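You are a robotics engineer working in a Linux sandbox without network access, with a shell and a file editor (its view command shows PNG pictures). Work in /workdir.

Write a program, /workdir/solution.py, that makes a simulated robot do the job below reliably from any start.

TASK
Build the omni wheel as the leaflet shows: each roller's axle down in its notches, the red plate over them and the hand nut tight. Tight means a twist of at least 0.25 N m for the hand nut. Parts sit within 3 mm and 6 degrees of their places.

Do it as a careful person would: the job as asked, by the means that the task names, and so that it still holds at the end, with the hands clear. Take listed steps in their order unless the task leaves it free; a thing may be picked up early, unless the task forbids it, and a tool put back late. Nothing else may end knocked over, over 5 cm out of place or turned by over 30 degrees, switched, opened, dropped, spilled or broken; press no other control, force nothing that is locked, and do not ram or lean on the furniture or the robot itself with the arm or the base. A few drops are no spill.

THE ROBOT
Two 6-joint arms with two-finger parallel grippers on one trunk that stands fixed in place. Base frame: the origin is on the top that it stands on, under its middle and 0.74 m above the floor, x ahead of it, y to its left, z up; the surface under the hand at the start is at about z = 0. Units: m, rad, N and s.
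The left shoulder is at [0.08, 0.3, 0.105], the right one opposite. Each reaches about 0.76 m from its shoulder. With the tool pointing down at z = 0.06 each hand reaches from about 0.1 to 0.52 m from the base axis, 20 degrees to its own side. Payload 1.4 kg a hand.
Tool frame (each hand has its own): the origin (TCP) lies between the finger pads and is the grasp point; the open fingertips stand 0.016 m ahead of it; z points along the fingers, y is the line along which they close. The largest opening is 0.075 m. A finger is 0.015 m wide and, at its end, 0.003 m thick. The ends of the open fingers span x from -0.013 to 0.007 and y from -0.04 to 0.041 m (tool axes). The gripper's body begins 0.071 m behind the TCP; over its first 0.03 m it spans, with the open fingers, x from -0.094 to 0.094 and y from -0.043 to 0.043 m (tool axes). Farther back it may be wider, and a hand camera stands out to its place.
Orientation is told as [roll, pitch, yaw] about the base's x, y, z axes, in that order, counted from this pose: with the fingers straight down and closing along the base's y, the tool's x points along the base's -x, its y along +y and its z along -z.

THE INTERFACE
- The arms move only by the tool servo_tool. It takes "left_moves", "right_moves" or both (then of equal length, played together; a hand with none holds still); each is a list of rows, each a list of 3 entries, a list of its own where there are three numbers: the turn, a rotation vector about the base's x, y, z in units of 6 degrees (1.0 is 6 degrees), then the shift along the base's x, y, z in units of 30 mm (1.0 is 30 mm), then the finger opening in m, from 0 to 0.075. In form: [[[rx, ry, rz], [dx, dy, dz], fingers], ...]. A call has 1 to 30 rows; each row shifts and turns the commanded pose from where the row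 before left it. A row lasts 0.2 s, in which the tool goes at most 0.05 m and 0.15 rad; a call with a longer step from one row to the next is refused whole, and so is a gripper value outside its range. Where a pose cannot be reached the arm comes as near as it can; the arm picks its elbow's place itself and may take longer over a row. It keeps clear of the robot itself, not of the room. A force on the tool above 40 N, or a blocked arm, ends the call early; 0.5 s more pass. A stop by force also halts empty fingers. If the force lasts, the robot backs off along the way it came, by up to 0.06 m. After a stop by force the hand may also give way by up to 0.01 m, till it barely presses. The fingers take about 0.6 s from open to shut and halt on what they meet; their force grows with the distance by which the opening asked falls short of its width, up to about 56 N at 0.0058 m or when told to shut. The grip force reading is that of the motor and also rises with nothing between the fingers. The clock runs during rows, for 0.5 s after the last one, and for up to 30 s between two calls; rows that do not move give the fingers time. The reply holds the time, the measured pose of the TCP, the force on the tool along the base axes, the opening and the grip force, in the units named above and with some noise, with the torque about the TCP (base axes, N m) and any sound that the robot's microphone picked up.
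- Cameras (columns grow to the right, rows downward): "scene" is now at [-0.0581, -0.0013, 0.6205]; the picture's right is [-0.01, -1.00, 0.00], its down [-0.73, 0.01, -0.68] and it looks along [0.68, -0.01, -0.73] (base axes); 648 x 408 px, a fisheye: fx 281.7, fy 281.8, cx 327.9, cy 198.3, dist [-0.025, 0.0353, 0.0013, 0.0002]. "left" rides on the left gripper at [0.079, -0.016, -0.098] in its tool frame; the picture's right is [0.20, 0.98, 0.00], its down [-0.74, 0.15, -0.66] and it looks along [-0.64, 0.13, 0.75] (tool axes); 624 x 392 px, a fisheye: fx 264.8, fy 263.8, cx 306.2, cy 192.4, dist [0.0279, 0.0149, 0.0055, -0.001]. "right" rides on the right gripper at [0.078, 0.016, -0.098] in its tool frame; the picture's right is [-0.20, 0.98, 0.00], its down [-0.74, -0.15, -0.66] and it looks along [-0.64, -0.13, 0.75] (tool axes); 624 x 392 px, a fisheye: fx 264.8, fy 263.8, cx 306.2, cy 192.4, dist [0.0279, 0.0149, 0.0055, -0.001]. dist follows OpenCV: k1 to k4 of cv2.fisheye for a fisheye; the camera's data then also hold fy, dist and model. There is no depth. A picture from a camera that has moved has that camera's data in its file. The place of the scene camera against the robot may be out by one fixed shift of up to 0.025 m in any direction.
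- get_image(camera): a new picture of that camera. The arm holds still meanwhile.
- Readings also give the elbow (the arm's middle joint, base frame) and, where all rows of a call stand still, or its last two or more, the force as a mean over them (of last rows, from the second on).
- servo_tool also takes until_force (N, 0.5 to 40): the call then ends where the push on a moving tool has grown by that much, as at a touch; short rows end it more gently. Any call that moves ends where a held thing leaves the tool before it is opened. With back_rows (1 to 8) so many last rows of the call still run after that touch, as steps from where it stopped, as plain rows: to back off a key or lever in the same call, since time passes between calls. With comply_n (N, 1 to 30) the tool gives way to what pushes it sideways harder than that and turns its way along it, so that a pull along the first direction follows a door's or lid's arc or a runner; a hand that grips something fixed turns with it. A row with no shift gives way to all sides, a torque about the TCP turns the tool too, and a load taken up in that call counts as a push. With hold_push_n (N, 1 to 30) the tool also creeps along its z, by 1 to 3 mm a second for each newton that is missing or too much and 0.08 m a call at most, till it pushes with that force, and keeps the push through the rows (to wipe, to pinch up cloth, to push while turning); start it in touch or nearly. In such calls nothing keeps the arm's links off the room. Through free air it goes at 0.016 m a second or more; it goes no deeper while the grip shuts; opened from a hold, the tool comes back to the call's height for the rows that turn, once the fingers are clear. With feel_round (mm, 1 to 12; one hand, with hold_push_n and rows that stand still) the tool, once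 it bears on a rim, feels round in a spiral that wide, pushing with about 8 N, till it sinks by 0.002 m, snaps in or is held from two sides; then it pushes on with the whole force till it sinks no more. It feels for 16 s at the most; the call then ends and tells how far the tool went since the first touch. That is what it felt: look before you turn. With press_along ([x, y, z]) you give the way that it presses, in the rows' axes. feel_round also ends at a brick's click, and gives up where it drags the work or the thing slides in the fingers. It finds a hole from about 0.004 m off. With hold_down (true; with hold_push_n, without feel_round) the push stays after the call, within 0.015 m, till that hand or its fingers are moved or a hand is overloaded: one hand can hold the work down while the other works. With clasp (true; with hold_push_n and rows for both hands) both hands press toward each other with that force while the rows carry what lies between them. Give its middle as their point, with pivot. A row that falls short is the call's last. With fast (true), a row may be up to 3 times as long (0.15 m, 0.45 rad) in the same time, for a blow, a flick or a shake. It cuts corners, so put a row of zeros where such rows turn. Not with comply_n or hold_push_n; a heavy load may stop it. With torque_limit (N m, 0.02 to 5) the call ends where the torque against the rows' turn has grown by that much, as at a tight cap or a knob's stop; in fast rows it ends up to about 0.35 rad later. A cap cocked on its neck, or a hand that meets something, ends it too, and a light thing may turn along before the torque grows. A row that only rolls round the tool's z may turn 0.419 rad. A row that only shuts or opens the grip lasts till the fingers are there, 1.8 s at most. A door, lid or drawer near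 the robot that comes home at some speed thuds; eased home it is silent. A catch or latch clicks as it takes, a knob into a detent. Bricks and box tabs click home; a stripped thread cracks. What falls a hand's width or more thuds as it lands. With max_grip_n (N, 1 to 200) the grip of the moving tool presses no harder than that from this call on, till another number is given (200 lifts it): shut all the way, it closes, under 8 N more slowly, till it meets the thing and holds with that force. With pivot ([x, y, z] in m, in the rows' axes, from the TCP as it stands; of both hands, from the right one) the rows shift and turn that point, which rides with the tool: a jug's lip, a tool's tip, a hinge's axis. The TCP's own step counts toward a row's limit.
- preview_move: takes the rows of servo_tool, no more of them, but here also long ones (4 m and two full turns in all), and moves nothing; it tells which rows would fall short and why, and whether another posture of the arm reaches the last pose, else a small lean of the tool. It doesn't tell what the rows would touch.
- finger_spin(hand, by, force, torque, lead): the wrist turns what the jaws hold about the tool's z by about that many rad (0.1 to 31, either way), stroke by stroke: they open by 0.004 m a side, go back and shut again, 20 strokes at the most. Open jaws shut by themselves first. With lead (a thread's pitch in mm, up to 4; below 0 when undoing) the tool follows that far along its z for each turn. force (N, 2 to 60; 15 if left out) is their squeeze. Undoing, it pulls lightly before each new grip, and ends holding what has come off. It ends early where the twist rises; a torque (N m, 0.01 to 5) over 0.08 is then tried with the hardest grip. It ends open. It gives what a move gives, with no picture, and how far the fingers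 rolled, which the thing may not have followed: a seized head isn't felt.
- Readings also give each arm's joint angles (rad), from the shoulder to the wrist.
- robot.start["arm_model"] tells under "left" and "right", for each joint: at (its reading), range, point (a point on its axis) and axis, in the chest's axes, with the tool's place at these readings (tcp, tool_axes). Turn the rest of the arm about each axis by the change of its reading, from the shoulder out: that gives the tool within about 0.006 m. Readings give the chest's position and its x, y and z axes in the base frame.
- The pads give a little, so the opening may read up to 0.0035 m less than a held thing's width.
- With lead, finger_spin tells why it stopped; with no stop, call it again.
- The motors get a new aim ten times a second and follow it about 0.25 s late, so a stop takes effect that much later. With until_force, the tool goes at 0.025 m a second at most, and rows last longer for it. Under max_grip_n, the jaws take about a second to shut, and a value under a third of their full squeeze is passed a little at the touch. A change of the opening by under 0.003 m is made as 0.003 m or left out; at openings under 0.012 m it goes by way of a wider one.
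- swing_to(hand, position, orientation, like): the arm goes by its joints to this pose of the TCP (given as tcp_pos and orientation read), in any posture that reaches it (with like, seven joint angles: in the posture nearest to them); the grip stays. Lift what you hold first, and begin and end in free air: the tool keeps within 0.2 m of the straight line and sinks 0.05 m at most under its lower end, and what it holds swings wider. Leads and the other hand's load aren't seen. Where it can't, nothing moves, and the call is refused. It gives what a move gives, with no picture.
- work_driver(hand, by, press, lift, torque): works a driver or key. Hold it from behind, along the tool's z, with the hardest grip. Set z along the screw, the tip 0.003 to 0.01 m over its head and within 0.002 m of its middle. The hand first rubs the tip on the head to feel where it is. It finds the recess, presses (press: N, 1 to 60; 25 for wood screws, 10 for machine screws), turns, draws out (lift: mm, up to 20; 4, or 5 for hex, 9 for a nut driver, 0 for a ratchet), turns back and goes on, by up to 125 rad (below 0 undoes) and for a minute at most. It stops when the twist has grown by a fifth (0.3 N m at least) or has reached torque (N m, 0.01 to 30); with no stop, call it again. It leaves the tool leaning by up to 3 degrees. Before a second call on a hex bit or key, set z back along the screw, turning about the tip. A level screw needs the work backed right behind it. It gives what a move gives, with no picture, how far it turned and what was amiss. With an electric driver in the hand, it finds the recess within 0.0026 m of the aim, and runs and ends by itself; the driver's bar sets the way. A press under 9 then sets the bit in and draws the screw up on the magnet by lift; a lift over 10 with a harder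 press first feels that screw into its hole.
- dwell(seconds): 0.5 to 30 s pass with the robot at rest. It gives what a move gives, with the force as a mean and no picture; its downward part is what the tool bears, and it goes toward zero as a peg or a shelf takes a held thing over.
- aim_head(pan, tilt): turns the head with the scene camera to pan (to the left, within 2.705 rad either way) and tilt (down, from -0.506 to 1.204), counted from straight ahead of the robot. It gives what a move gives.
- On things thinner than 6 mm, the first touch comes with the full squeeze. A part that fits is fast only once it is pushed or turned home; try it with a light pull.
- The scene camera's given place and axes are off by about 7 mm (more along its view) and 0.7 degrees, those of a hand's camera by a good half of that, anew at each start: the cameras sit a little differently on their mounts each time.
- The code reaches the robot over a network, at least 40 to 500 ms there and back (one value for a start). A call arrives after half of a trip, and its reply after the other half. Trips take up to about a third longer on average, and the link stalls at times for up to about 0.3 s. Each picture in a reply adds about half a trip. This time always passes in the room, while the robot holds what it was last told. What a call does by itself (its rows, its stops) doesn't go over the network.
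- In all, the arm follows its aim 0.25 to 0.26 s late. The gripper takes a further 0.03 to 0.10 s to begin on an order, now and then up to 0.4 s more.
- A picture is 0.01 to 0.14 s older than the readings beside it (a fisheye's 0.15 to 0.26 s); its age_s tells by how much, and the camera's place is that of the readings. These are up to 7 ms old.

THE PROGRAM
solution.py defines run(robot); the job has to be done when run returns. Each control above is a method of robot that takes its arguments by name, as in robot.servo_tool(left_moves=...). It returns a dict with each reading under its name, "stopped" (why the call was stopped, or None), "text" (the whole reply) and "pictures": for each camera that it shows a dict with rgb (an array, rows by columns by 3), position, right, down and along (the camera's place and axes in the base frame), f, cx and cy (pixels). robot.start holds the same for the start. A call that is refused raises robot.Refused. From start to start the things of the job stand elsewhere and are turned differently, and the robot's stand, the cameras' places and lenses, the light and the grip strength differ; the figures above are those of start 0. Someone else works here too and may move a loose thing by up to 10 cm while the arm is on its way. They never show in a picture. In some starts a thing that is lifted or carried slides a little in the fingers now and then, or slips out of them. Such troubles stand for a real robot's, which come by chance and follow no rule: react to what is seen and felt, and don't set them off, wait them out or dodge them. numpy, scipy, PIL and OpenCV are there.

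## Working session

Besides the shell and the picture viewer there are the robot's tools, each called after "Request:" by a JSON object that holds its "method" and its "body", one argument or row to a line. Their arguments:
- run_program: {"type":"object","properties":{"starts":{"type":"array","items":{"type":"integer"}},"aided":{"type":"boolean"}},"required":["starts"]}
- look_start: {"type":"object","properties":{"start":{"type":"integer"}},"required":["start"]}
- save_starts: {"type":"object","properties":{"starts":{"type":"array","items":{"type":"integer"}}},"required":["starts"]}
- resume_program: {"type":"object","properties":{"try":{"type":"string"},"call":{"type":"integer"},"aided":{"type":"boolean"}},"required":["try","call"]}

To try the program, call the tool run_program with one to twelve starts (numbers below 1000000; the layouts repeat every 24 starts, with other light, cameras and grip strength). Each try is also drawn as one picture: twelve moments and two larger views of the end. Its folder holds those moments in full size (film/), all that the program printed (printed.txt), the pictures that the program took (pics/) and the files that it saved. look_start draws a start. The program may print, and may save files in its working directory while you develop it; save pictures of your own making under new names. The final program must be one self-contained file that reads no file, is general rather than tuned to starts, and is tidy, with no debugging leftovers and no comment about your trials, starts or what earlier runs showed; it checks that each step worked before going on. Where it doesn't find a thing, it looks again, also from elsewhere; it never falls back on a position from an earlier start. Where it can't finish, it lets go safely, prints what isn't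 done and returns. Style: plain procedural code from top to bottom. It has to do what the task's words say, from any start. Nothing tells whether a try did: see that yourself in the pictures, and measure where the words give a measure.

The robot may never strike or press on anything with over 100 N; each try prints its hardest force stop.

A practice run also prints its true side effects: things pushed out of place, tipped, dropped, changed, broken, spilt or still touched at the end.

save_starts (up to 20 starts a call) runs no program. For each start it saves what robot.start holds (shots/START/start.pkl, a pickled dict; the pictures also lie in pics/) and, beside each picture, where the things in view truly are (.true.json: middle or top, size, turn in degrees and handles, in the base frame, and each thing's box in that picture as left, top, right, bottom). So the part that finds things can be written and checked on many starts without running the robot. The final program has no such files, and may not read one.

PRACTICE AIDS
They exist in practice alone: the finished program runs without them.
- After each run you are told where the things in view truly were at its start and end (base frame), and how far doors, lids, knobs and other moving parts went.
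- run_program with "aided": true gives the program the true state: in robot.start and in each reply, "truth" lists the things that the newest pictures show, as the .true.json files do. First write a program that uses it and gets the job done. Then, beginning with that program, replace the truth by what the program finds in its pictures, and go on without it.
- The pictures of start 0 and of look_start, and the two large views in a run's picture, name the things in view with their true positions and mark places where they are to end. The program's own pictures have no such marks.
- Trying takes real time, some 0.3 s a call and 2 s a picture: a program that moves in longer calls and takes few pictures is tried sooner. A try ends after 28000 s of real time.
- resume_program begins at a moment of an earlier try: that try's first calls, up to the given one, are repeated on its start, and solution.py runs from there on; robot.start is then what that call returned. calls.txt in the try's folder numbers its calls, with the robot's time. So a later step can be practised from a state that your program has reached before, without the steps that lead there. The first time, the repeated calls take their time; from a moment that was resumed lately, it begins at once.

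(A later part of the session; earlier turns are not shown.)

```bash
cd /workdir; cat src/a_geometry.py src/c_motion.py
```

```text
"""Builds the omni wheel: eight rollers into the hub, the red plate over them, the hand nut tight.

The head camera tells roughly where things lie. The hand cameras measure them by fitting their
outlines, and each such measurement also corrects the arm's joint readings. Poses are 4 x 4
matrices in the base frame unless a name says otherwise; units are m, rad and N.
"""
import cv2
import numpy as np
from numpy.linalg import inv, norm
from scipy.ndimage import map_coordinates
from scipy.sparse.csgraph import dijkstra
from scipy.spatial.transform import Rotation

MM = 0.001
DEG = np.pi / 180
X, Y, Z = np.eye(3)

# The parts; "wheel" is the hub with the plate on it. A roller's frame is at its middle, with x along
# the axle; the others' frames are at their foot.
ROLLER_RADIUS = 12 * MM
WHEEL_RADIUS = 66 * MM
HUB_TOP = 16.3 * MM
POST_TOP = 31.5 * MM
STUD_TOP = 52 * MM
SEAT_RADIUS = 57.9 * MM
SEAT_HEIGHT = 13.6 * MM
PLATE_TOP = 7.3 * MM
BOSS_TOP = 18 * MM
NUT_TOP = 18 * MM
NUT_SEAT = HUB_TOP + BOSS_TOP
TWIST_NEEDED = 0.25
TWIST_AIMED = 0.36
LEAFLET = np.array([0.21, 0.147, 0.262])  # half its width, how far it leans back, its height
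REST_HEIGHT = {"roller": ROLLER_RADIUS, "hub": 0, "wheel": 0, "plate": 0, "nut": 0}
SEEN_HEIGHT = {"roller": ROLLER_RADIUS, "hub": HUB_TOP, "wheel": HUB_TOP + PLATE_TOP, "plate": PLATE_TOP / 2,
               "nut": NUT_TOP / 2}
RADIUS = {"roller": 22 * MM, "hub": WHEEL_RADIUS, "wheel": WHEEL_RADIUS, "plate": WHEEL_RADIUS, "nut": 20 * MM}
GRIP_WIDTH = {"roller": 24 * MM, "hub": 8 * MM, "wheel": 8 * MM, "plate": 41 * MM, "nut": 36 * MM}
SYMMETRY = {"roller": 180 * DEG, "hub": 45 * DEG, "wheel": 45 * DEG, "plate": 45 * DEG, "nut": 60 * DEG}
SPOKED = ("hub", "wheel", "plate")
STUDDED = ("hub", "wheel")

# The arms. Joints: base, shoulder, elbow, wrist pitch, wrist swing, roll.
DOWN = np.diag([-1.0, 1, -1])
WRIST_TO_TOOL = np.array([0.044, 0, 0.1663])
JOINT_LOW = np.array([-2.5, -1.45, -1.1, -3.0, -1.45, -2.04])
JOINT_HIGH = np.array([2.5, 2.0, 1.42, -0.05, 1.45, 2.04])
JOINT_LEVERS = np.array([0.45, 0.45, 0.35, 0.25, 0.18, 0.1])
READY_JOINTS = np.array([0, 0.44, -0.265, -0.175, 0, 0])  # the tool points down, straight ahead of the arm
WHOLE_TABLE = (np.array([0.35, -0.05]), 0.75)  # middle and half width of the square that the arms can reach
WIDE_OPEN = 0.075
NUT_OPENING = 0.054
HOVER = 0.05


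# ---------------------------------------------------------------- poses and kinematics

def turn(axis, angle):
    """Rotation matrix, or one for each of several angles."""
    return Rotation.from_rotvec(np.multiply.outer(angle, axis)).as_matrix()


def pose(rotation=np.eye(3), at=(0, 0, 0)):
    """Pose matrix, or one for each of several rotations or places."""
    result = np.zeros(np.broadcast_shapes(np.shape(rotation)[:-2], np.shape(at)[:-1]) + (4, 4))
    result[..., :3, :3], result[..., :3, 3], result[..., 3, 3] = rotation, at, 1
    return result


def from_vector(vector):
    return pose(Rotation.from_rotvec(vector[3:]).as_matrix(), vector[:3])


def to_vector(frame):
    return np.r_[frame[:3, 3], Rotation.from_matrix(frame[:3, :3]).as_rotvec()]


def apply(frame, points):
    """Where points lie that are given in a frame, or in each of several frames."""
    origin = frame[:3, 3] if frame.ndim == 2 else frame[:, None, :3, 3]
    return np.asarray(points) @ np.swapaxes(frame[..., :3, :3], -1, -2) + origin


def raised(frame, height):
    return pose(at=height * Z) @ frame


def heading(frame):
    return np.arctan2(frame[1, 0], frame[0, 0])


def wrap(angle, period):
    return (angle + period / 2) % period - period / 2


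def unit(vectors):
    return vectors / (norm(vectors, axis=-1, keepdims=True) + 1e-12)


def difference(start, end):
    """The shift and the turn, along the base axes, that lead from one pose to another."""
    return end[:3, 3] - start[:3, 3], to_vector(end @ inv(start))[3:]


def between(start, end, share):
    shift, spin = difference(start, end)
    return pose(turn(spin, share) @ start[:3, :3], start[:3, 3] + share * shift)


def combinations(*values):
    """Every combination of the given values, as one flat array for each."""
    return [grid.ravel() for grid in np.meshgrid(*values, indexing="ij")]


def link_frames(arm, joints):
    """The frames of upper arm, forearm, wrist and tool."""
    base, shoulder, elbow, pitch, swing, roll = np.transpose(joints)
    upper = pose(turn(Z, base), arm["base"]) @ pose(turn(Y, shoulder), (0.02, 0, 0.105))
    fore = upper @ pose(turn(Y, elbow), (0, 0, 0.264))
    wrist = fore @ pose(turn(Y, pitch), (0.245, 0, 0.06))
    hand = wrist @ pose(turn(X, swing) @ turn(Z, roll) @ DOWN, (0, 0, -0.074))
    return upper, fore, wrist, hand @ pose(at=WRIST_TO_TOOL)


def joints_for(arm, tool):
    """The joint angles for one or several tool poses; out of reach, those of the stretched arm."""
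    x, y, z = np.transpose(tool[..., :3, 3] - tool[..., :3, :3] @ WRIST_TO_TOOL - arm["base"])
    base = np.arctan2(y, x)
    rest = turn(Z, -base) @ tool[..., :3, :3] @ DOWN
    lean = np.arctan2(rest[..., 0, 2], rest[..., 2, 2])
    swing = -np.arcsin(np.clip(rest[..., 1, 2], -1, 1))
    roll = np.arctan2(rest[..., 1, 0], rest[..., 1, 1])
    ahead, up = np.hypot(x, y) - 0.02 + 0.074 * np.sin(lean), z - 0.105 + 0.074 * np.cos(lean)
    upper, fore = 0.264, np.hypot(0.245, 0.06)
    span = np.clip(np.hypot(ahead, up), 0.02, upper + fore - 1e-6)
    shoulder = np.arctan2(ahead, up) - np.arccos((upper**2 + span**2 - fore**2) / (2 * upper * span))
    elbow = np.arccos((span**2 - upper**2 - fore**2) / (2 * upper * fore)) - np.arctan2(0.245, 0.06)
    return np.stack([base, shoulder, elbow, lean - shoulder - elbow, swing, roll], axis=-1)


# ---------------------------------------------------------------- shapes and their outlines
# A solid is a list of convex point clouds. An outline is a pair of arrays, points and tangents,
# that runs anticlockwise round the thing as the camera sees it.

def prism(corners, low, high):
    return np.vstack([np.c_[corners, np.full(len(corners), z)] for z in (low, high)])


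def circle(radius, centre=(0, 0)):
    angles = np.arange(48) * 7.5 * DEG
    return radius * np.c_[np.cos(angles), np.sin(angles)] + centre


def spoke_corners():
    """The corners of each of the eight spokes, from its root round its end and back to its root."""
    side = np.array([[31.0, 9.35, 0], [44.85, 15.45, 0], [64.2, 15.45, 0]]) * MM
    other_side = (side * (1, -1, 1))[::-1] @ turn(Z, 45 * DEG).T
    spoke = np.vstack([side, turn(Z, 22.5 * DEG) @ X * WHEEL_RADIUS, other_side])
    return [spoke @ turn(Z, k * 45 * DEG).T for k in range(8)]


def solid(kind):
    if kind == "roller":
        profile = [(x, 11.8 - 1.33 * (x / 13.45) ** 2) for x in np.linspace(-13.45, 13.45, 11)]
        profile += [(-14.93, 8.74), (14.93, 8.74)]
        return [np.vstack([np.c_[np.full(48, x), circle(radius)] for x, radius in profile]) * MM]
    if kind == "nut":
        lobes = [prism(circle(6 * MM, centre), 4.5 * MM, NUT_TOP) for centre in circle(14 * MM)[::8]]
        return lobes + [prism(circle(15 * MM), 0, NUT_TOP), prism(circle(16 * MM), 0, 4.5 * MM)]
    spokes = np.array(spoke_corners())[..., :2]
    faces = [*spokes[:, [0, 1, 5, 6]], *spokes[:, 1:6], np.vstack(spokes[:, [0, 6]])]
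    if kind == "hub":
        return [prism(face, 0, HUB_TOP) for face in faces]
    plate = [prism(face, 0, PLATE_TOP) for face in faces] + [prism(circle(20.5 * MM), 0, BOSS_TOP)]
    return [piece + (kind == "wheel") * HUB_TOP * Z for piece in plate]


def along_lines(lines, spacing):
    """The outline that follows some lines, each given by its corners."""
    points, tangents = [], []
    for corners in lines:
        corners = np.asarray(corners, float)
        steps = np.diff(corners, axis=0)
        way = np.r_[0, np.cumsum(norm(steps, axis=1))]
        stops = np.linspace(0, way[-1], max(3, round(way[-1] / spacing)))[1:-1]
        points.append(np.stack([np.interp(stops, way, column) for column in corners.T], axis=1))
        tangents.append(unit(steps)[np.searchsorted(way, stops) - 1])
    return np.vstack(points), np.vstack(tangents)


def silhouette(pieces, eye):
    """The outline of a solid as seen from a point in its own frame."""
    back = unit(eye)
    right = unit(np.cross(np.eye(3)[np.argmin(abs(back))], back))
    axes = np.array([right, np.cross(back, right), back])

    def flatten(points):
        local = (points - eye) @ axes.T
        return (400 - 4000 * norm(eye) * local[:, :2] / local[:, 2:]).astype(np.float32)

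    cover, lines = np.zeros((800, 800), np.uint8), []
    for piece in pieces:
        rim = piece[cv2.convexHull(flatten(piece), returnPoints=False)[:, 0]]
        cv2.fillConvexPoly(cover, np.int32(flatten(rim).round()), 1)
        lines.append(np.vstack([rim, rim[:1]]))
    points, tangents = along_lines(lines, 1.2 * MM)
    outside = points + 0.7 * MM * unit(np.cross(tangents, eye - points))
    free = sample(cover, flatten(outside)) < 0.5
    return points[free], tangents[free]


def outline_of(kind):
    """A function that gives a part's outline for a place of the eye. Of hub and wheel it is that of the top."""
    pieces, lines = solid(kind), []
    if kind not in STUDDED:
        return lambda eye: silhouette(pieces, eye)
    for a, b, c, tip, d, e, f in np.array(spoke_corners()) + SEEN_HEIGHT[kind] * Z:
        past_notches = [(a, b, (b + c) / 2), (c, tip, d), ((d + e) / 2, e, f)]
        lines += (past_notches if kind == "hub" else [(a, b, c, tip, d, e, f)]) + [(f, turn(Z, 45 * DEG) @ a)]
    points, tangents = along_lines(lines, 2 * MM)

    def facing_away(eye):
        rays = (eye - points) / (eye[2] - SEEN_HEIGHT[kind])
        past_nut = np.min([norm((points + rise * rays)[:, :2], axis=1) for rise in (0.012, 0.025, 0.038)], axis=0)
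        clear = (np.cross(rays, tangents)[:, 2] < 0.05) & (past_nut > 21 * MM)
        return points[clear], tangents[clear]

    return facing_away if kind == "wheel" else lambda eye: (points, tangents)


def seated_outline(eye):
    """A roller's outline without what the spokes beside its seat hide."""
    points, tangents = silhouette(solid("roller"), eye)
    below = np.maximum(HUB_TOP - SEAT_HEIGHT - points[:, 2], 0)
    clear = abs(points[:, 0] + below * eye[0] / eye[2]) < 15.3 * MM
    return points[clear], tangents[clear]


def finger_outline(opening):
    """The edges of the parted fingers that a hand camera sees against the table, in the tool frame."""
    finger = np.array([[5, 22.5, -45], [5, 7.9, -10.5], [5, 3.6, 13], [5, 2.4, 16], [5, 0, 16],
                       [-6.5, -0.1, 13], [-18.9, 0.15, 0], [-34.2, 1.3, -16]]) * MM + opening / 2 * Y
    lines = [finger[:3], finger[3:5], finger[3:5], finger[5:]]
    return along_lines(lines + [line[::-1] * (1, -1, 1) for line in lines], 2.5 * MM)


def finger_solid(opening):
    sections = []
    for back, thickness, z in [(-6, 3, 16), (-19, 6, 0), (-30, 8, -10.5), (-47, 15, -28), (-57, 23, -45), (-57, 30, -71)]:
        sections.append(np.c_[(*combinations([back, 5], [0, thickness]), np.full(4, z))] * MM + opening / 2 * Y)
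    return [np.vstack(pair) * (1, side, 1) for pair in zip(sections, sections[1:]) for side in (1, -1)]


def seat_of(index):
    """The pose of a seated roller in the hub's frame."""
    return pose(turn(Z, index * 45 * DEG)) @ pose(turn(Z, 90 * DEG), (SEAT_RADIUS, 0, SEAT_HEIGHT))


# ---------------------------------------------------------------- keeping clear of things

def true_joints(arm):
    return joints_for(arm["stated"], arm["read"]) + arm["errors"]


def tool_of(arm):
    return link_frames(arm, true_joints(arm))[-1]


def reachable(arm, joints, spare=0.0):
    read = joints - arm["errors"]
    return np.all((read > JOINT_LOW + spare) & (read < JOINT_HIGH - spare), axis=-1)


def arm_balls(arm, joints, opening):
    """Balls that cover an arm and what it holds: their middles for each row of joint angles, and their radii."""
    upper = [[0, 0, z, 50] for z in (150, 210, 264)]
    fore = [[x, 0, 60, 48] for x in (50, 115, 180, 245)]
    wrist = [[0, 0, -74, 48], [60, 0, -66, 46]]
    finger = np.array([[2.5, 1.5, 13.5, 2.5], [-4, 1.5, 13.5, 2.5], [1, 2.5, 4, 4], [-10, 2.5, 4, 4], [-1, 3, -10, 6],
                       [-19, 3, -10, 6], [-4, 6, -27, 9], [-31, 6, -27, 9], [-8, 11, -50, 14], [-40, 11, -50, 14]])
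    finger[:, 1] += opening / 2 / MM
    hand = [*finger, *finger * (1, -1, 1, 1), *([x, y, -87, 24] for x in (-76, -44, -12) for y in (-30, 0, 30)),
            [-44, 0, -120, 40], [45, -16 * arm["side"], -106, 17], [86, -16 * arm["side"], -106, 20]]
    if arm["held"]:
        cloud = np.vstack(solid(arm["held"]["kind"]))
        corners = cloud[np.argmax(cloud @ prism(circle(1)[1::3], -1, 1).T, axis=0)]
        hand += [[*corner / MM, 1] for corner in apply(arm["held"]["pose"], corners)]
    groups = [np.array(group) * MM for group in (upper, fore, wrist, hand)]
    middles = [apply(frames, group[:, :3]) for frames, group in zip(link_frames(arm, joints), groups)]
    return np.concatenate(middles, axis=-2), np.vstack(groups)[:, 3]


def robot_balls(job, arms):
    """Rows of middle and radius of balls that cover the mast, the arms' bases and the given arms."""
    rows = [[0, 0, 0.025, 0.06]] + [[0.02 - 0.26 * z, 0, z, 0.035] for z in np.arange(0.1, 0.5, 0.04)]
    rows += [[*arm["stated"]["base"][:2], z, 0.055] for arm in job["arms"] for z in (0.03, 0.1)]
    return np.vstack([rows] + [np.column_stack(arm_balls(arm, true_joints(arm), arm["width"])) for arm in arms])


def obstacles(job, arm, skip):
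    """Upright cylinders that an arm must not touch, as rows of middle, radius and half height."""
    rows = list(robot_balls(job, [other for other in job["arms"] if other["name"] != arm["name"]])[:, [0, 1, 2, 3, 3]])
    rows += [[-0.13, 0, 0, 0.07, 0.6], [*arm["stated"]["base"], 0.075, 0.15]]
    shapes = {"roller": [[-6, 0, 0, 12.5, 12], [6, 0, 0, 12.5, 12]], "nut": [[0, 0, 0, 20, 18]],
              "plate": [[0, 0, 0, 66, 8], [0, 0, 0, 21, 18]], "hub": [[0, 0, 0, 70, 26], [0, 0, 0, 14, 52]],
              "wheel": [[0, 0, 0, 70, 26], [0, 0, 0, 21, 61]]}
    if skip and apart(skip, job["wheel"]) < 0.1:
        shapes["hub"][:1] = [[*seat_of(index)[:3, 3] / MM, 14, 12] for index in np.flatnonzero(job["filled"])]
        shapes["hub"] += [[*middle, 0, 6, 16] for middle in circle(55)[3::6]] + [[0, 0, 0, 31, 16]]
    for thing in filter(None, job["things"] + [job["wheel"]]):
        if thing is not skip and believable(thing):
            shape = np.array(shapes[thing["kind"]]) * MM
            rows += list(np.c_[apply(thing["pose"], shape[:, :3]), shape[:, 3:]])
    return np.array(rows, np.float32)


def outside(*sides):
    """The distance from a convex shape, given how far a point lies beyond sides that are square to each other."""
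    return norm(np.maximum(sides, 0), axis=0) + np.minimum(np.max(sides, axis=0), 0)


def clearance(job, arm, joints, opening, skip=None):
    """For each row of joint angles, the arm's distance from the nearest obstacle and from the table."""
    middles, radii = arm_balls(arm, joints, opening)
    across, back, up = np.moveaxis(apply(inv(job["leaflet"]), middles), -1, 0)
    before = (up * LEAFLET[1] - back * LEAFLET[2]) / norm(LEAFLET[1:])
    gaps = outside(abs(across) - LEAFLET[0], np.maximum(before, up - LEAFLET[2]), back - 0.195)
    gaps = np.minimum(gaps, job["edges"][1][0] - middles @ job["edges"][0][0])
    x, y, z = np.moveaxis(np.float32(middles), -1, 0)
    for at_x, at_y, at_z, radius, half in obstacles(job, arm, skip):
        gaps = np.minimum(gaps, outside(np.hypot(x - at_x, y - at_y) - radius, abs(z - at_z) - half))
    return (gaps - radii).min(axis=-1), (z - radii).min(axis=-1)


def backed(tool, distance):
    """A tool pose drawn back, halfway between straight up and along its fingers."""
    return pose(at=distance * unit(Z - tool[..., :3, 2])) @ tool


def effort(job, arm, tools, opening, skip=None):
    """How awkward each of some tool poses is to get to from above; infinite where it can't be done."""
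    low, high = joints_for(arm, tools), joints_for(arm, backed(tools, HOVER))
    possible = reachable(arm, low, 0.06) & reachable(arm, high, 0.06)
    costs = np.full(len(tools), np.inf)
    if possible.any():
        low, high = low[possible], high[possible]
        gap, height = clearance(job, arm, low, opening, skip)
        gap = np.minimum(gap, clearance(job, arm, high, opening, skip)[0])
        cramped = 6 * np.maximum(1 - gap / (15 * MM), 0) ** 2 + 0.5 * np.maximum(1 - gap / (50 * MM), 0)
        strained = np.sum([~reachable(arm, low, spare) for spare in (0.1, 0.15, 0.2, 0.3)], axis=0) / 2
        strained += 10 * np.maximum(-0.7 - np.minimum(low, high)[:, 2], 0)  # a stretched arm sways
        way = 0.15 * norm(high - true_joints(arm), axis=1)
        costs[possible] = np.where((gap > -3 * MM) & (height > -2 * MM), cramped + strained + way, np.inf)
    return costs


def joints_between(start, end):
    return np.linspace(start, end, 2 + int(norm((end - start) * JOINT_LEVERS) / 0.012))


def route(job, arm, goal, opening):
    """A short way to some joint angles that keeps well clear of everything, as a list of joint angles."""
    start = true_joints(arm)
    stops = start + job["random"].random((1500, 1)) * (goal - start)
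    stops += job["random"].normal(0, (0.6, 0.6, 0.6, 0.5, 0.15, 0.7), stops.shape) * job["random"].random((1500, 1))
    stops = stops[reachable(arm, stops, 0.1)]

    def room(joints):
        gap, height = clearance(job, arm, joints, opening)
        x, y, _ = np.transpose(apply(link_frames(arm, joints)[-1], [-WRIST_TO_TOOL])[:, 0] - arm["base"])
        ahead_of_base = x * np.cos(joints[:, 0]) + y * np.sin(joints[:, 0])
        return np.min([gap, height - 20 * MM, ahead_of_base - 50 * MM], axis=0)

    stops = np.vstack([start, goal, stops[room(stops) > 20 * MM][:60]])
    least = min(8 * MM, *room(stops[:2]) - 3 * MM)
    costs = norm((stops[:, None] - stops) * JOINT_LEVERS, axis=-1) + 0.02
    checked = set()
    while True:
        totals, previous = dijkstra(costs, indices=0, return_predecessors=True)
        if not np.isfinite(totals[1]):
            raise RuntimeError(f"the {arm['name']} arm finds no free way")
        path = [1]
        while path[0] != 0:
            path.insert(0, previous[path[0]])
        legs = set(zip(path, path[1:])) - checked
        if not legs:
            return stops[path]
        for a, b in legs:
            gaps = room(joints_between(stops[a], stops[b]))
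            costs[a, b] *= 1 + 12 * np.mean(np.maximum(1 - gaps / (28 * MM), 0) ** 2) if gaps.min() > least else np.inf
        checked |= legs


# ---------------------------------------------------------------- moving

def command(job, control, **arguments):
    """Calls one of the robot's controls and notes the readings of both arms."""
    reply = getattr(job["robot"], control)(**arguments)
    for arm in job["arms"]:
        orientation = Rotation.from_euler("xyz", reply[arm["name"] + "_orientation"]).as_matrix() @ DOWN
        arm["read"] = pose(orientation, reply[arm["name"] + "_tcp_pos"])
        arm["width"] = reply[arm["name"] + "_grip_width"]
        arm.setdefault("aim", arm["read"])
    return reply


def as_read(arm, tool):
    """What the arm reads when its tool truly has this pose."""
    joints = joints_for(arm, tool)
    if not reachable(arm, joints, -0.05):
        raise RuntimeError(f"a pose is out of the {arm['name']} arm's reach")
    return link_frames(arm["stated"], joints - arm["errors"])[-1]


def follow(job, arm, tools, step=0.04, rest=1, **options):
    """Eases the tool through some poses, by at most a step each row, and rests there. Gives the last reply."""
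    goals = [arm["aim"]] + [as_read(arm, tool) for tool in tools]
    legs = [difference(start, end) for start, end in zip(goals, goals[1:])]
    times = np.cumsum([0] + [max(norm(shift) / step, norm(spin) / 0.145, 1e-6) for shift, spin in legs])
    aims = [arm["aim"]]
    for phase in np.linspace(0, np.pi / 2, int(times[-1] * np.pi / 2) + 4)[1:] if legs else []:
        leg, share = divmod(np.interp(times[-1] * np.sin(phase) ** 2, times, np.arange(len(times))) - 1e-9, 1)
        aims.append(between(goals[int(leg)], goals[int(leg) + 1], share))
    aims += aims[-1:] * rest
    rows = [[(spin / (6 * DEG)).tolist(), (shift / (30 * MM)).tolist(), arm["opening"]]
            for shift, spin in map(difference, aims, aims[1:])]
    for first in range(0, len(rows), 30):
        reply = command(job, "servo_tool", **{arm["name"] + "_moves": rows[first:first + 30]}, **options)
        if reply["stopped"]:
            break
    arm["aim"] = arm["read"] if reply["stopped"] else aims[-1]
    if reply["stopped"] or "hold_push_n" in options:
        arm["free moves"] = 0
    return reply


def move(job, arm, tools, step=0.04):
    """Moves through free air. There the arm rests close to the robot's aim, which tells where that aim is."""
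    for _ in range(4):
        reply = follow(job, arm, tools, step)
        if reply["stopped"]:
            raise RuntimeError(f"the {arm['name']} arm was stopped: {reply['stopped']}")
        if arm["held"] and arm["width"] < 4 * MM:
            raise RuntimeError(f"the {arm['held']['kind']} slipped out of the fingers")
        shift, spin = difference(arm["aim"], arm["read"])
        debug("lag", shift / MM, spin / DEG)  #DBG
        arrived = norm(shift * (1, 1, 0.5)) < 6 * MM and norm(spin) < 3 * DEG
        arm["free moves"] = arm["free moves"] + 1 if arrived else 1
        arm["aim"] = between(arm["aim"], arm["read"], max(1 / arm["free moves"], 0.06))
        if arrived:
            return
        tools = tools[-1:]
    raise RuntimeError(f"the {arm['name']} arm fell short by {norm(shift) / MM:.0f} mm")


def travel(job, arm, tool, opening=WIDE_OPEN):
    """Goes round whatever is in the way to a tool pose; empty fingers take the given opening."""
    if not arm["held"]:
        arm["opening"] = opening
    stops = route(job, arm, joints_for(arm, tool), max(arm["opening"], arm["width"] if arm["held"] else 0))
    joints = np.vstack([joints_between(start, end)[1:] for start, end in zip(stops, stops[1:])])
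    move(job, arm, link_frames(arm, joints)[-1])


def set_fingers(job, arm, opening):
    arm["opening"] = float(min(opening, WIDE_OPEN))
    follow(job, arm, [], rest=2)


def park(job, arm, bearing=70 * DEG):
    """Takes an arm out of the way, to about this bearing from straight ahead toward its own side."""
    angle, reach, height = combinations(np.arange(-60, 131, 10) * DEG, [0.2, 0.25, 0.3], [0.09, 0.13])
    tools = pose(turn(Z, angle * arm["side"]), arm["base"]) @ pose(DOWN, np.c_[reach, 0 * reach, height])
    costs = 4 * effort(job, arm, raised(tools, -HOVER / 2), WIDE_OPEN) + 1.5 * abs(angle - bearing)
    for choice in np.argsort(costs)[:np.isfinite(costs).sum():4][:5]:
        try:
            return travel(job, arm, tools[choice])
        except RuntimeError as trouble:
            print("Parking elsewhere:", trouble)
```

```bash
cd /workdir; cat src/b_vision.py; cat dev/ed.py dev/load.py dev/multi.py; ls runs | tail -20
```

```text
# ---------------------------------------------------------------- pictures

def stated_camera(picture):
    axes = np.transpose([picture["right"], picture["down"], picture["along"]])
    return pose(Rotation.from_matrix(axes).as_matrix(), picture["position"])


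def prepare(picture, camera, close=False):
    """Adds colour masks to a picture, and for each kind of part a layer in which it is bright."""
    rgb = picture["rgb"].astype(np.float32)
    red, green, blue = cv2.split(rgb)
    low, high = np.minimum(np.minimum(red, green), blue), np.maximum(np.maximum(red, green), blue)
    view = dict(picture, camera=camera, close=close, warm=red - blue, hub=(low + red) / 2, nut=low - 1.5 * high,
                roller=green - blue - np.maximum(red - green, 0), plate=red - 1.25 * green + 0.25 * blue)
    view["wheel"] = view["plate"] + 0.2 * low
    red, green, blue = cv2.split(cv2.GaussianBlur(rgb, (0, 0), 0.7))
    view["bright"] = high = np.maximum(np.maximum(red, green), blue)
    view["yellow"] = (2 * green - blue - high > 0.22 * high + 4) & (red > 0.95 * green)
    view["red"] = (red - green > 0.12 * high + 6) & (red - 2 * green + blue > 0.06 * high + 6)
    blueness = (blue - red) / (high + 10)
    view["blue"] = blueness > 0.6 * np.percentile(blueness, 97)
    view["table"] = view["blue"] | (blue > 245) & (blue > red - 2)
    view["hidden"] = np.zeros(high.shape, bool)
    return view


def project(view, points):
    """The pixels at which a fisheye picture shows some points."""
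    x, y, z = np.moveaxis(apply(inv(view["camera"]), points), -1, 0)
    off_axis = np.hypot(x, y) + 1e-12
    angle = np.arctan2(off_axis, z)
    scale = angle * np.polyval([*view["dist"][::-1], 1], np.minimum(angle, 1.7) ** 2) / off_axis
    return np.stack([view["cx"] + view["f"] * scale * x, view["cy"] + view["fy"] * scale * y], axis=-1)


def on_plane(view, pixels, height):
    """The points at a given height that some pixels show."""
    flat = (np.asarray(pixels) - (view["cx"], view["cy"])) / (view["f"], view["fy"])
    angles = np.linspace(0, 1.7, 400)
    radii = angles * np.polyval([*view["dist"][::-1], 1], angles**2)
    angle = np.interp(norm(flat, axis=-1, keepdims=True), radii, angles)
    rays = np.concatenate([unit(flat) * np.sin(angle), np.cos(angle)], axis=-1) @ view["camera"][:3, :3].T
    eye = view["camera"][:3, 3]
    return eye + rays * (height - eye[2]) / np.minimum(rays[..., 2:], -1e-3)


def sample(layer, pixels, outside=0.0):
    places = np.reshape(pixels, (-1, 2)).T[::-1]
    return map_coordinates(layer, places, float, order=1, cval=outside).reshape(np.shape(pixels)[:-1])


def blurred(layer, pixels):
    return cv2.GaussianBlur(np.float32(layer), (0, 0), pixels)


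def disc(radius):
    return cv2.getStructuringElement(cv2.MORPH_ELLIPSE, (2 * radius + 1, 2 * radius + 1))


def grown(mask, pixels):
    return cv2.dilate(np.uint8(mask), disc(pixels)) > 0


def mask_of(view, frame, pieces):
    """The pixels that a solid covers."""
    mask = np.zeros(view["hidden"].shape, np.uint8)
    for piece in pieces:
        cv2.fillConvexPoly(mask, cv2.convexHull(np.int32(project(view, apply(frame, piece)).round())), 1)
    return mask > 0


def in_picture(view, frame, points, tangents):
    """An outline's pixels and its outward normals there."""
    pixels = project(view, apply(frame, points))
    ahead = unit(project(view, apply(frame, points + 1e-4 * tangents)) - pixels)
    return pixels, np.c_[-ahead[:, 1], ahead[:, 0]]


def find_edges(layer, pixels, normals, reach):
    """How far along each normal a layer falls, or a picture's colour changes, most steeply; and by how much."""
    offsets = np.arange(-reach - 1, reach + 1.01, 0.25)
    places = pixels[:, None] + offsets[:, None] * normals[:, None]
    profiles = np.dstack([sample(channel, places, np.nan) for channel in cv2.split(layer)])
    falls, offsets = np.nan_to_num(profiles[:, :-4] - profiles[:, 4:]), offsets[2:-2]
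    falls = norm(falls, axis=-1) if layer.ndim == 3 else falls[..., 0]
    best = np.argmax(falls * np.exp(-0.5 * (offsets / reach) ** 2), axis=1)
    steepest = falls[np.arange(len(best)), best]
    weights = np.maximum(falls - 0.5 * steepest[:, None], 0) * (abs(offsets - offsets[best, None]) < 1.6)
    return weights @ offsets / (weights.sum(axis=1) + 1e-9), steepest


def fit_outline(view, layer, outline, guess, spread, reaches=(5, 3, 2, 1.5, 1.5), ignore=False):
    """Moves a pose, by about the spread along and about its own axes, till its outline lies on edges.

    Gives the pose, its covariance, the share of the outline in sight, and how much of that fits.
    """
    frame, prior = guess, np.diag(1 / np.square(spread))
    for reach in reaches:
        points, tangents = outline(apply(inv(frame), view["camera"][:3, 3]))
        pixels, normals = in_picture(view, frame, points, tangents)
        offsets, falls = find_edges(view[layer], pixels, normals, reach)
        in_sight = sample(view["hidden"] | ignore, pixels, 1) == 0
        usable = in_sight * np.clip(falls / 4 - 0.5, 0, 1)
        slopes = np.stack([np.sum((project(view, apply(frame, points + 1e-5 * axis)) - pixels) * normals, axis=1)
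                           for axis in (X, Y, Z)], axis=1) / 1e-5
        slopes = np.c_[slopes, np.cross(points, slopes)]
        moved, step = to_vector(inv(guess) @ frame), np.zeros(6)
        for tolerance in reach / np.array([1, 2, 3, 4, 4]):
            weighted = slopes.T * usable / (1 + ((offsets - slopes @ step) / tolerance) ** 2) / tolerance**2
            covariance = inv(weighted @ slopes + prior)
            step = covariance @ (weighted @ offsets - prior @ moved)
        frame = frame @ from_vector(step)
    fitting = (usable > 0.3) & (abs(offsets - slopes @ step) < 0.7)
    return {"pose": frame, "covariance": covariance, "seen": in_sight.mean(),
            "fit": fitting.sum() / max(in_sight.sum(), 20)}


# ---------------------------------------------------------------- finding parts in a picture

def has_colour(view, kind, frame):
    inside = mask_of(view, frame, solid(kind)) & ~view["hidden"]
    if inside.sum() < 12:
        return False
    if kind == "nut":
        around = np.median(view["bright"][grown(inside, 5) & ~inside & ~view["hidden"]])
        dark_grey = (view["bright"] < 0.85 * around) & (abs(view["warm"]) < 0.35 * view["bright"] + 5)
        return dark_grey[inside].mean() > 0.5
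    if kind == "roller":
        return view["yellow"][inside].mean() > 0.15
    return (view["red"][inside].mean() > 0.4) == (kind != "hub")


def measure(view, kind, guess, reaches=(5, 3, 2, 1.5, 1.5)):
    """Fits a part that rests near a guessed pose. The head camera is too far to tell height and tilt."""
    height, tilt = (8 * MM, 4 * DEG) if view["close"] else (1 * MM, 0.3 * DEG)
    in_front = grown(view["yellow"] | view["red"], 2) if kind == "hub" else False
    spread = [20 * MM, 20 * MM, height, tilt, tilt, 20 * DEG]
    thing = fit_outline(view, kind, outline_of(kind), guess, spread, reaches, in_front)
    if view["close"] and kind != "hub" and (kind not in SPOKED or thing["fit"] < 0.9):
        # In shadow and in glare, a part's own colour fades before its edge does.
        sharper = fit_outline(view, "rgb", outline_of(kind), thing["pose"], spread, (2.5, 2, 2))
        thing = dict(sharper, fit=min(sharper["fit"], thing["fit"] + 0.15))
    if kind == "nut" and not view["close"]:  # from afar, many a dark corner looks like the nut
        thing["fit"] *= 0.3 + 0.45 * thing["seen"]
    return dict(thing, kind=kind, fit=thing["fit"] * has_colour(view, kind, thing["pose"]))


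def believable(thing):
    return thing["fit"] > 0.62 and thing["seen"] > (0.15 if thing["kind"] == "hub" else 0.3)


def apart(thing, other):
    return norm(thing["pose"][:2, 3] - other["pose"][:2, 3])


def table_grid(middle, half, step, height=0.0):
    offsets = np.arange(-half, half + step / 2, step)
    x, y = np.meshgrid(middle[0] + offsets, middle[1] + offsets, indexing="ij")
    return np.dstack([x, y, np.full_like(x, height)])


def likely_places(view, kind, middle, half):
    """Places near the middle that show eight spokes, or a blob of a small part's size; best first."""
    grid = table_grid(middle, half + RADIUS[kind], 2 * MM, SEEN_HEIGHT[kind])
    pixels = project(view, grid)
    known = sample(view["hidden"], pixels, 1) == 0
    plan = sample(view[kind] * ~(view["yellow"] & (kind == "hub")), pixels)
    if kind in SPOKED:
        x, y, _ = np.moveaxis(table_grid((0, 0), WHEEL_RADIUS, 2 * MM), -1, 0)
        pattern = np.exp(8j * np.arctan2(y, x)) * (abs(np.hypot(x, y) - 50 * MM) < 16 * MM)
        signs = np.tanh((plan - blurred(plan * known, 6) / (blurred(known, 6) + 1e-4)) / 15) * known
        match = np.hypot(cv2.filter2D(signs, -1, pattern.real), cv2.filter2D(signs, -1, pattern.imag))
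        strength = match / abs(pattern).sum() / 0.09
    else:
        strength = blurred(cv2.morphologyEx(blurred(plan, 2), cv2.MORPH_TOPHAT, disc(15)) * known, 4) / 10
    peaks = (strength > 1) & (strength == cv2.dilate(strength, np.ones((11, 11))))
    return grid[peaks][np.argsort(-strength[peaks])][:3 if kind in SPOKED else 16]


def find_parts(view, kind, middle, half):
    """What may be parts of a kind within a square of the table, the best fitting first."""
    outline, eye, found = outline_of(kind), view["camera"][:3, 3], []
    downhill = -np.dstack(np.gradient(blurred(view[kind], 1.2 if view["close"] else 0.6))[::-1])
    downhill /= norm(downhill, axis=-1, keepdims=True) + 4
    shifts = table_grid((0, 0), (18 if view["close"] else 6) * MM, 1.5 * MM).reshape(-1, 3)
    for x, y, _ in likely_places(view, kind, middle, half):
        place, guesses = np.array([x, y, REST_HEIGHT[kind]]), []
        rises = np.outer([-6, 0, 7, 15, 24, 33] if view["close"] else [0], eye - place) * MM / (eye - place)[2]
        for turned in pose(turn(Z, np.arange(12) / 12 * SYMMETRY[kind]), place):
            edges = outline(apply(inv(turned), eye))
            for guess in pose(at=rises) @ turned:
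                pixels, normals = in_picture(view, guess, *edges)
                moves = project(view, guess[:3, 3] + shifts) - project(view, guess[:3, 3])
                slopes = cv2.remap(downhill, np.float32(pixels + moves[:, None]), None, cv2.INTER_LINEAR)
                contrasts = slopes.reshape(len(shifts), -1) @ normals.ravel() / len(normals)
                guesses.append((contrasts.max(), pose(at=shifts[contrasts.argmax()]) @ guess))
        reaches = (7, 5, 3, 2, 1.5, 1.5) if view["close"] else (2, 1.5, 1.5)
        thing = measure(view, kind, max(guesses, key=lambda scored: scored[0])[1], reaches)
        if view["close"] and 0.25 < thing["fit"] < 0.8:
            thing = measure(view, kind, thing["pose"], reaches)
        if thing["fit"] > 0.4:
            found.append(thing)
    found.sort(key=lambda thing: -thing["fit"])
    return [thing for k, thing in enumerate(found) if all(apart(thing, other) > 18 * MM for other in found[:k])]


def square_turn(view, thing):
    """The turn, 0 or 45 degrees, that lays a hub's or plate's x axis square to its post or hole."""
    squares = [(10 * MM, HUB_TOP), (7.5 * MM, POST_TOP)] if thing["kind"] == "hub" else [(10.1 * MM, BOSS_TOP)]
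    corners = np.array([[1, 1], [-1, 1], [-1, -1], [1, -1], [1, 1]])
    edges = along_lines([np.c_[half * corners, np.full(5, height)] for half, height in squares], 1 * MM)
    contrasts = []
    for angle in (0, 45 * DEG):
        pixels, normals = in_picture(view, thing["pose"] @ pose(turn(Z, angle)), *edges)
        layer = view[thing["kind"]]
        contrasts.append(np.sqrt(abs(sample(layer, pixels + normals) - sample(layer, pixels - normals))).mean())
    print("square", thing["kind"], np.round(contrasts, 2))  #DBG
    return 45 * DEG * np.argmax(contrasts)


# ---------------------------------------------------------------- the room, from the head camera

def true_head_camera(view, bases):
    """The head camera's pose, corrected by the edges of the plates that the arms stand on."""
    eye = view["camera"][:3, 3]
    edge = np.array([[36, 45, 0], [36, 100, 0], [-36, 100, 0], [-36, 45, 0]]) * MM
    lines = [base - eye - np.sign(base[1]) * edge[k:k + 2] for base in bases for k in range(3)]
    edges = along_lines(lines, 5 * MM)
    found = fit_outline(view, "warm", lambda _: edges, pose(at=eye), [20 * MM] * 3 + [0.4 * DEG] * 3,
                        (14, 10, 6, 3, 2, 1.5))
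    return pose(at=eye) @ inv(found["pose"]) @ view["camera"] if found["fit"] > 0.5 else view["camera"]


def leaflet_points(across, up):
    """Points on the leaflet's printed side; across runs from -1 to 1 and up from 0 to 1."""
    return np.stack(np.broadcast_arrays(across, up, up), axis=-1) * LEAFLET + 2 * MM * Z


def find_leaflet(view):
    """The pose of the leaflet's lower edge. It is a white, printed board that leans back on the blue table."""
    x, y, yaw = combinations(np.arange(0.15, 0.8, 0.02), np.arange(-0.55, 0.56, 0.02), np.arange(-170, -9, 5) * DEG)
    guesses = pose(turn(Z, yaw), np.c_[x, y, 0 * x])
    paper = view["hub"] + 2 * np.minimum(view["warm"], 0)
    view["paper"] = cv2.morphologyEx(paper, cv2.MORPH_CLOSE, np.ones((3, 3), np.uint8))
    paper, ink, table = blurred(view["paper"], 1.5) / 100, blurred(view["yellow"] | view["red"], 5), view["blue"]
    across, up = np.linspace(-0.9, 0.9, 6), np.linspace(0.1, 0.9, 4)

    def rim(side, foot):
        return np.vstack([leaflet_points(across, foot), leaflet_points(across, 1 - foot),
                          leaflet_points(side, up), leaflet_points(-side, up)])

    def at(layer, points):
        return sample(layer, project(view, apply(guesses, points)))

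    score = 4 * at(ink, leaflet_points(*combinations([-0.6, -0.1, 0.3, 0.7], [0.25, 0.7]))).mean(axis=1)
    score += (at(table, leaflet_points(across, -0.08)) - at(table, leaflet_points(across, 0.08))).mean(axis=1)
    likely = np.argsort(-score)[:6000]
    guesses = guesses[likely]
    score = score[likely] + 3 * np.tanh(at(paper, rim(0.94, 0.04)) - at(paper, rim(1.1, -0.07))).mean(axis=1)
    edges = along_lines([leaflet_points([-1, 1, 1, -1, -1], [0, 0, 1, 1, 0])], 10 * MM)
    spread = [30 * MM, 30 * MM, 3 * MM, 0.4 * DEG, 0.4 * DEG, 10 * DEG]
    fits = [fit_outline(view, "paper", lambda _: edges, guess, spread, (8, 5, 3, 2, 2))
            for guess in guesses[np.argsort(-score)[:6]]]
    found = max(fits, key=lambda fit: fit["fit"])
    if found["fit"] < 0.6:
        return None
    return pose(turn(Z, heading(found["pose"])), found["pose"][:3, 3] * (1, 1, 0))


def leaflet_mask(view, leaflet):
    front = along_lines([leaflet_points([-1, 1, 1, -1, -1], [0, 0, 1, 1, 0])], 10 * MM)[0]
    mask = np.zeros(view["hidden"].shape, np.uint8)
    cv2.fillPoly(mask, [np.int32(project(view, apply(leaflet, front)))], 1)
    return mask > 0


def find_table(view, leaflet):
    """The table's edges as outward normals and distances; the first is the one along the wall."""
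    grid = table_grid((0.4, 0), 1.1, 5 * MM)
    pixels = project(view, grid)
    outward = -np.dstack(np.gradient(blurred(sample(view["table"], pixels), 2)))
    on_edge = (norm(outward, axis=-1) > 0.03) & ~grown(sample(view["hidden"], pixels, 1) > 0, 3)
    inside = grid[~grown(sample(view["blue"], pixels) < 0.5, 3)]

    def edge(normal):
        steps = np.percentile(inside @ normal, 98) + np.arange(0, 0.4, 0.01)
        votes = np.histogram(grid[on_edge] @ normal, steps, weights=outward[on_edge] @ normal[:2])[0]
        return votes.max(), steps[votes.argmax()] + 5 * MM

    rectangles = [turn(Z, heading(leaflet) + (angle + np.arange(4) * 90) * DEG) @ X for angle in range(50, 131)]
    normals = max(rectangles, key=lambda rectangle: sum(edge(normal)[0] for normal in rectangle))
    support, distances = np.transpose([edge(normal) for normal in normals])
    print("table", np.round(support), np.round(distances, 2), np.round(normals[0], 2))  #DBG
    return normals, np.where(support > 8, distances, [normals[0] @ leaflet[:3, 3] + 0.25, 1.5, 1.5, 1.5])


def edit(f,*pairs):
    p='/workdir/src/'+f;s=open(p).read()
    for a,b in zip(pairs[::2],pairs[1::2]):
        assert s.count(a)==1,(s.count(a),a);s=s.replace(a,b)
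    open(p,'w').write(s)
def func(f,name,text):
    import re
    p='/workdir/src/'+f;s=open(p).read();a=s.index('\ndef '+name+'(')+1;b=s.index('\n\n\n',a)
    open(p,'w').write(s[:a]+text.strip('\n')+s[b:] if text else s[:a]+s[b+3:])
import glob,pickle,time
exec(compile(''.join(open(f).read() for f in sorted(glob.glob('/workdir/src/[a-y]_*.py'))),'/workdir/dev/all.py','exec'))
open('/workdir/dev/all.py','w').write(''.join(open(f).read() for f in sorted(glob.glob('/workdir/src/[a-y]_*.py'))))
np.set_printoptions(precision=1,suppress=True,linewidth=200)

def overlay(v,things,half=110,z=2.2,centre=None):
    P=[in_picture(v,t['pose'],*outline_of(t['kind'])(apply(inv(t['pose']),v['camera'][:3,3]))) for t in things]
    u=(P[0][0].mean(0) if centre is None else np.array(centre))-half
    im=cv2.warpAffine(v['rgb'][:,:,::-1].copy(),np.float32([[z,0,-u[0]*z],[0,z,-u[1]*z]]),(int(2*half*z),)*2,flags=cv2.INTER_CUBIC)
    for t,(px,n) in zip(things,P):
        o,f=find_edges(v[t['kind']],px,n,1.5);h=sample(v['hidden'],px,1)>0
        for p,ok,hh in zip(px,(abs(o)<.7)&(f>3.2),h): cv2.circle(im,tuple(((p-u)*z).round().astype(int)),1,(255,0,0) if hh else (0,200,0) if ok else (255,0,255),-1)
    return im
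def sheet(T,cols,name='m.png'):
    T=list(T)+[T[0]*0]*(-len(T)%cols);cv2.imwrite('/workdir/dev/'+name,np.vstack([np.hstack(T[k:k+cols]) for k in range(0,len(T),cols)]))
from show import *
T=[]
for a in sys.argv[1:]:
    r,n=a.split(':');n,_,tag=n.partition('_');run=glob.glob(f'/workdir/runs/{r.replace("s","_start")}')[0]
    fs=sorted(glob.glob(f'{run}/v/*_{tag}*'));f=[x for x in fs if int(x.split('/')[-1][:4])<=int(n)][-1];v,d=loadview(f)
    im=overlay(v,d.get('things',[]),312,1,(312,312))[:392];cv2.putText(im,r+' '+f.split('/')[-1],(5,20),0,.6,(0,255,0),2);T.append(im)
sheet(T,min(len(T),3 if len(T)!=4 else 2))
014_start21
015_start18
016_start18
017_start18
018_start18
019_start0
019_start12
019_start2
019_start20
019_start22
019_start7
020_start0
021_start0
022_start0
022_start11
022_start17
022_start2
022_start22
022_start5
022_start7
```

```bash
cd /workdir/dev; cat show.py; cat t_refind.py; python multi.py 022s22:371 022s22:374 022s22:416 022s22:419 022s22:468 022s22:360
```

```text
from load import *
import sys
def loadview(f):
    d=pickle.load(open(f,'rb'));rgb=cv2.imdecode(d['png'],1);v=prepare(dict(d['pic'],rgb=rgb),d['camera'],d['close']);v['hidden']=np.unpackbits(d['hidden'])[:rgb.size//3].reshape(rgb.shape[:2])>0
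    return v,d
if __name__=='__main__':
    run=glob.glob('/workdir/runs/'+sys.argv[1])[0];half=int(sys.argv[2]);T=[]
    for k in sys.argv[3:]:
        n,_,tag=k.partition('_');f=sorted(glob.glob(f'{run}/v/{int(n):04d}_{tag}*'))[0];v,d=loadview(f)
        v['rgb']=v['rgb'].copy();v['rgb'][v['hidden']&grown(~v['hidden'],1)]=(0,255,255)
        im=overlay(v,d.get('things',[]),half,(320 if len(sys.argv)<10 else 240)/half,None if half<150 and d.get('things') else (312,196));cv2.putText(im,f.split('/')[-1],(5,20),0,.6,(0,255,0),1);T.append(im)
    sheet(T,min(len(T),3 if len(sys.argv)<10 else 4))
from show import *
debug=lambda *a:None
import collections
rng=np.random.default_rng(0)
fs=sorted(glob.glob(f'/workdir/runs/{sys.argv[1]}/v/*learn*'))
kinds=sys.argv[2].split(',');N=int(sys.argv[3])
rng.shuffle(fs);n=0;bad=[];t0=time.time()
for f in fs:
    d=pickle.load(open(f,'rb'));t=d['things'][0];k=t['kind']
    if k not in kinds or len(sys.argv)>4 and unit(d["camera"][:3,3]-t["pose"][:3,3])[2]>.6: continue
    v,d=loadview(f);n+=1
    ref=measure(v,k,t['pose'])
    if ref['fit']<.75 and k!='plate': n-=1;continue
    E=pose(at=ref['pose'][:3,3])@from_vector(np.r_[rng.uniform(-.03,.03,2),rng.uniform(-.008,.008),rng.normal(0,1.5*DEG,2),0])@pose(at=-ref['pose'][:3,3])
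    v['camera']=E@v['camera'];T=E@ref['pose']
    F=[x for x in find_parts(v,k,t['pose'][:3,3],0.05) if believable(x)]
    ok=any(norm(x['pose'][:3,3]-T[:3,3])<.002 for x in F)
    if not ok: bad.append(f.split('/')[-3].replace('_start','s')+':'+f.split('/')[-1][:4]+'_l');print(bad[-1],k,f"{ref['fit']:.2f} seen {ref['seen']:.2f}",d['arm']['held'] and d['arm']['held']['kind'],*[(p-T[:3,3])[:2]*1000 for p in likely_places(v,k,t['pose'][:3,3],.05)],[round(x['fit'],2) for x in F])
    if n>=N: break
print(len(bad),'of',n,(time.time()-t0)/n)
```

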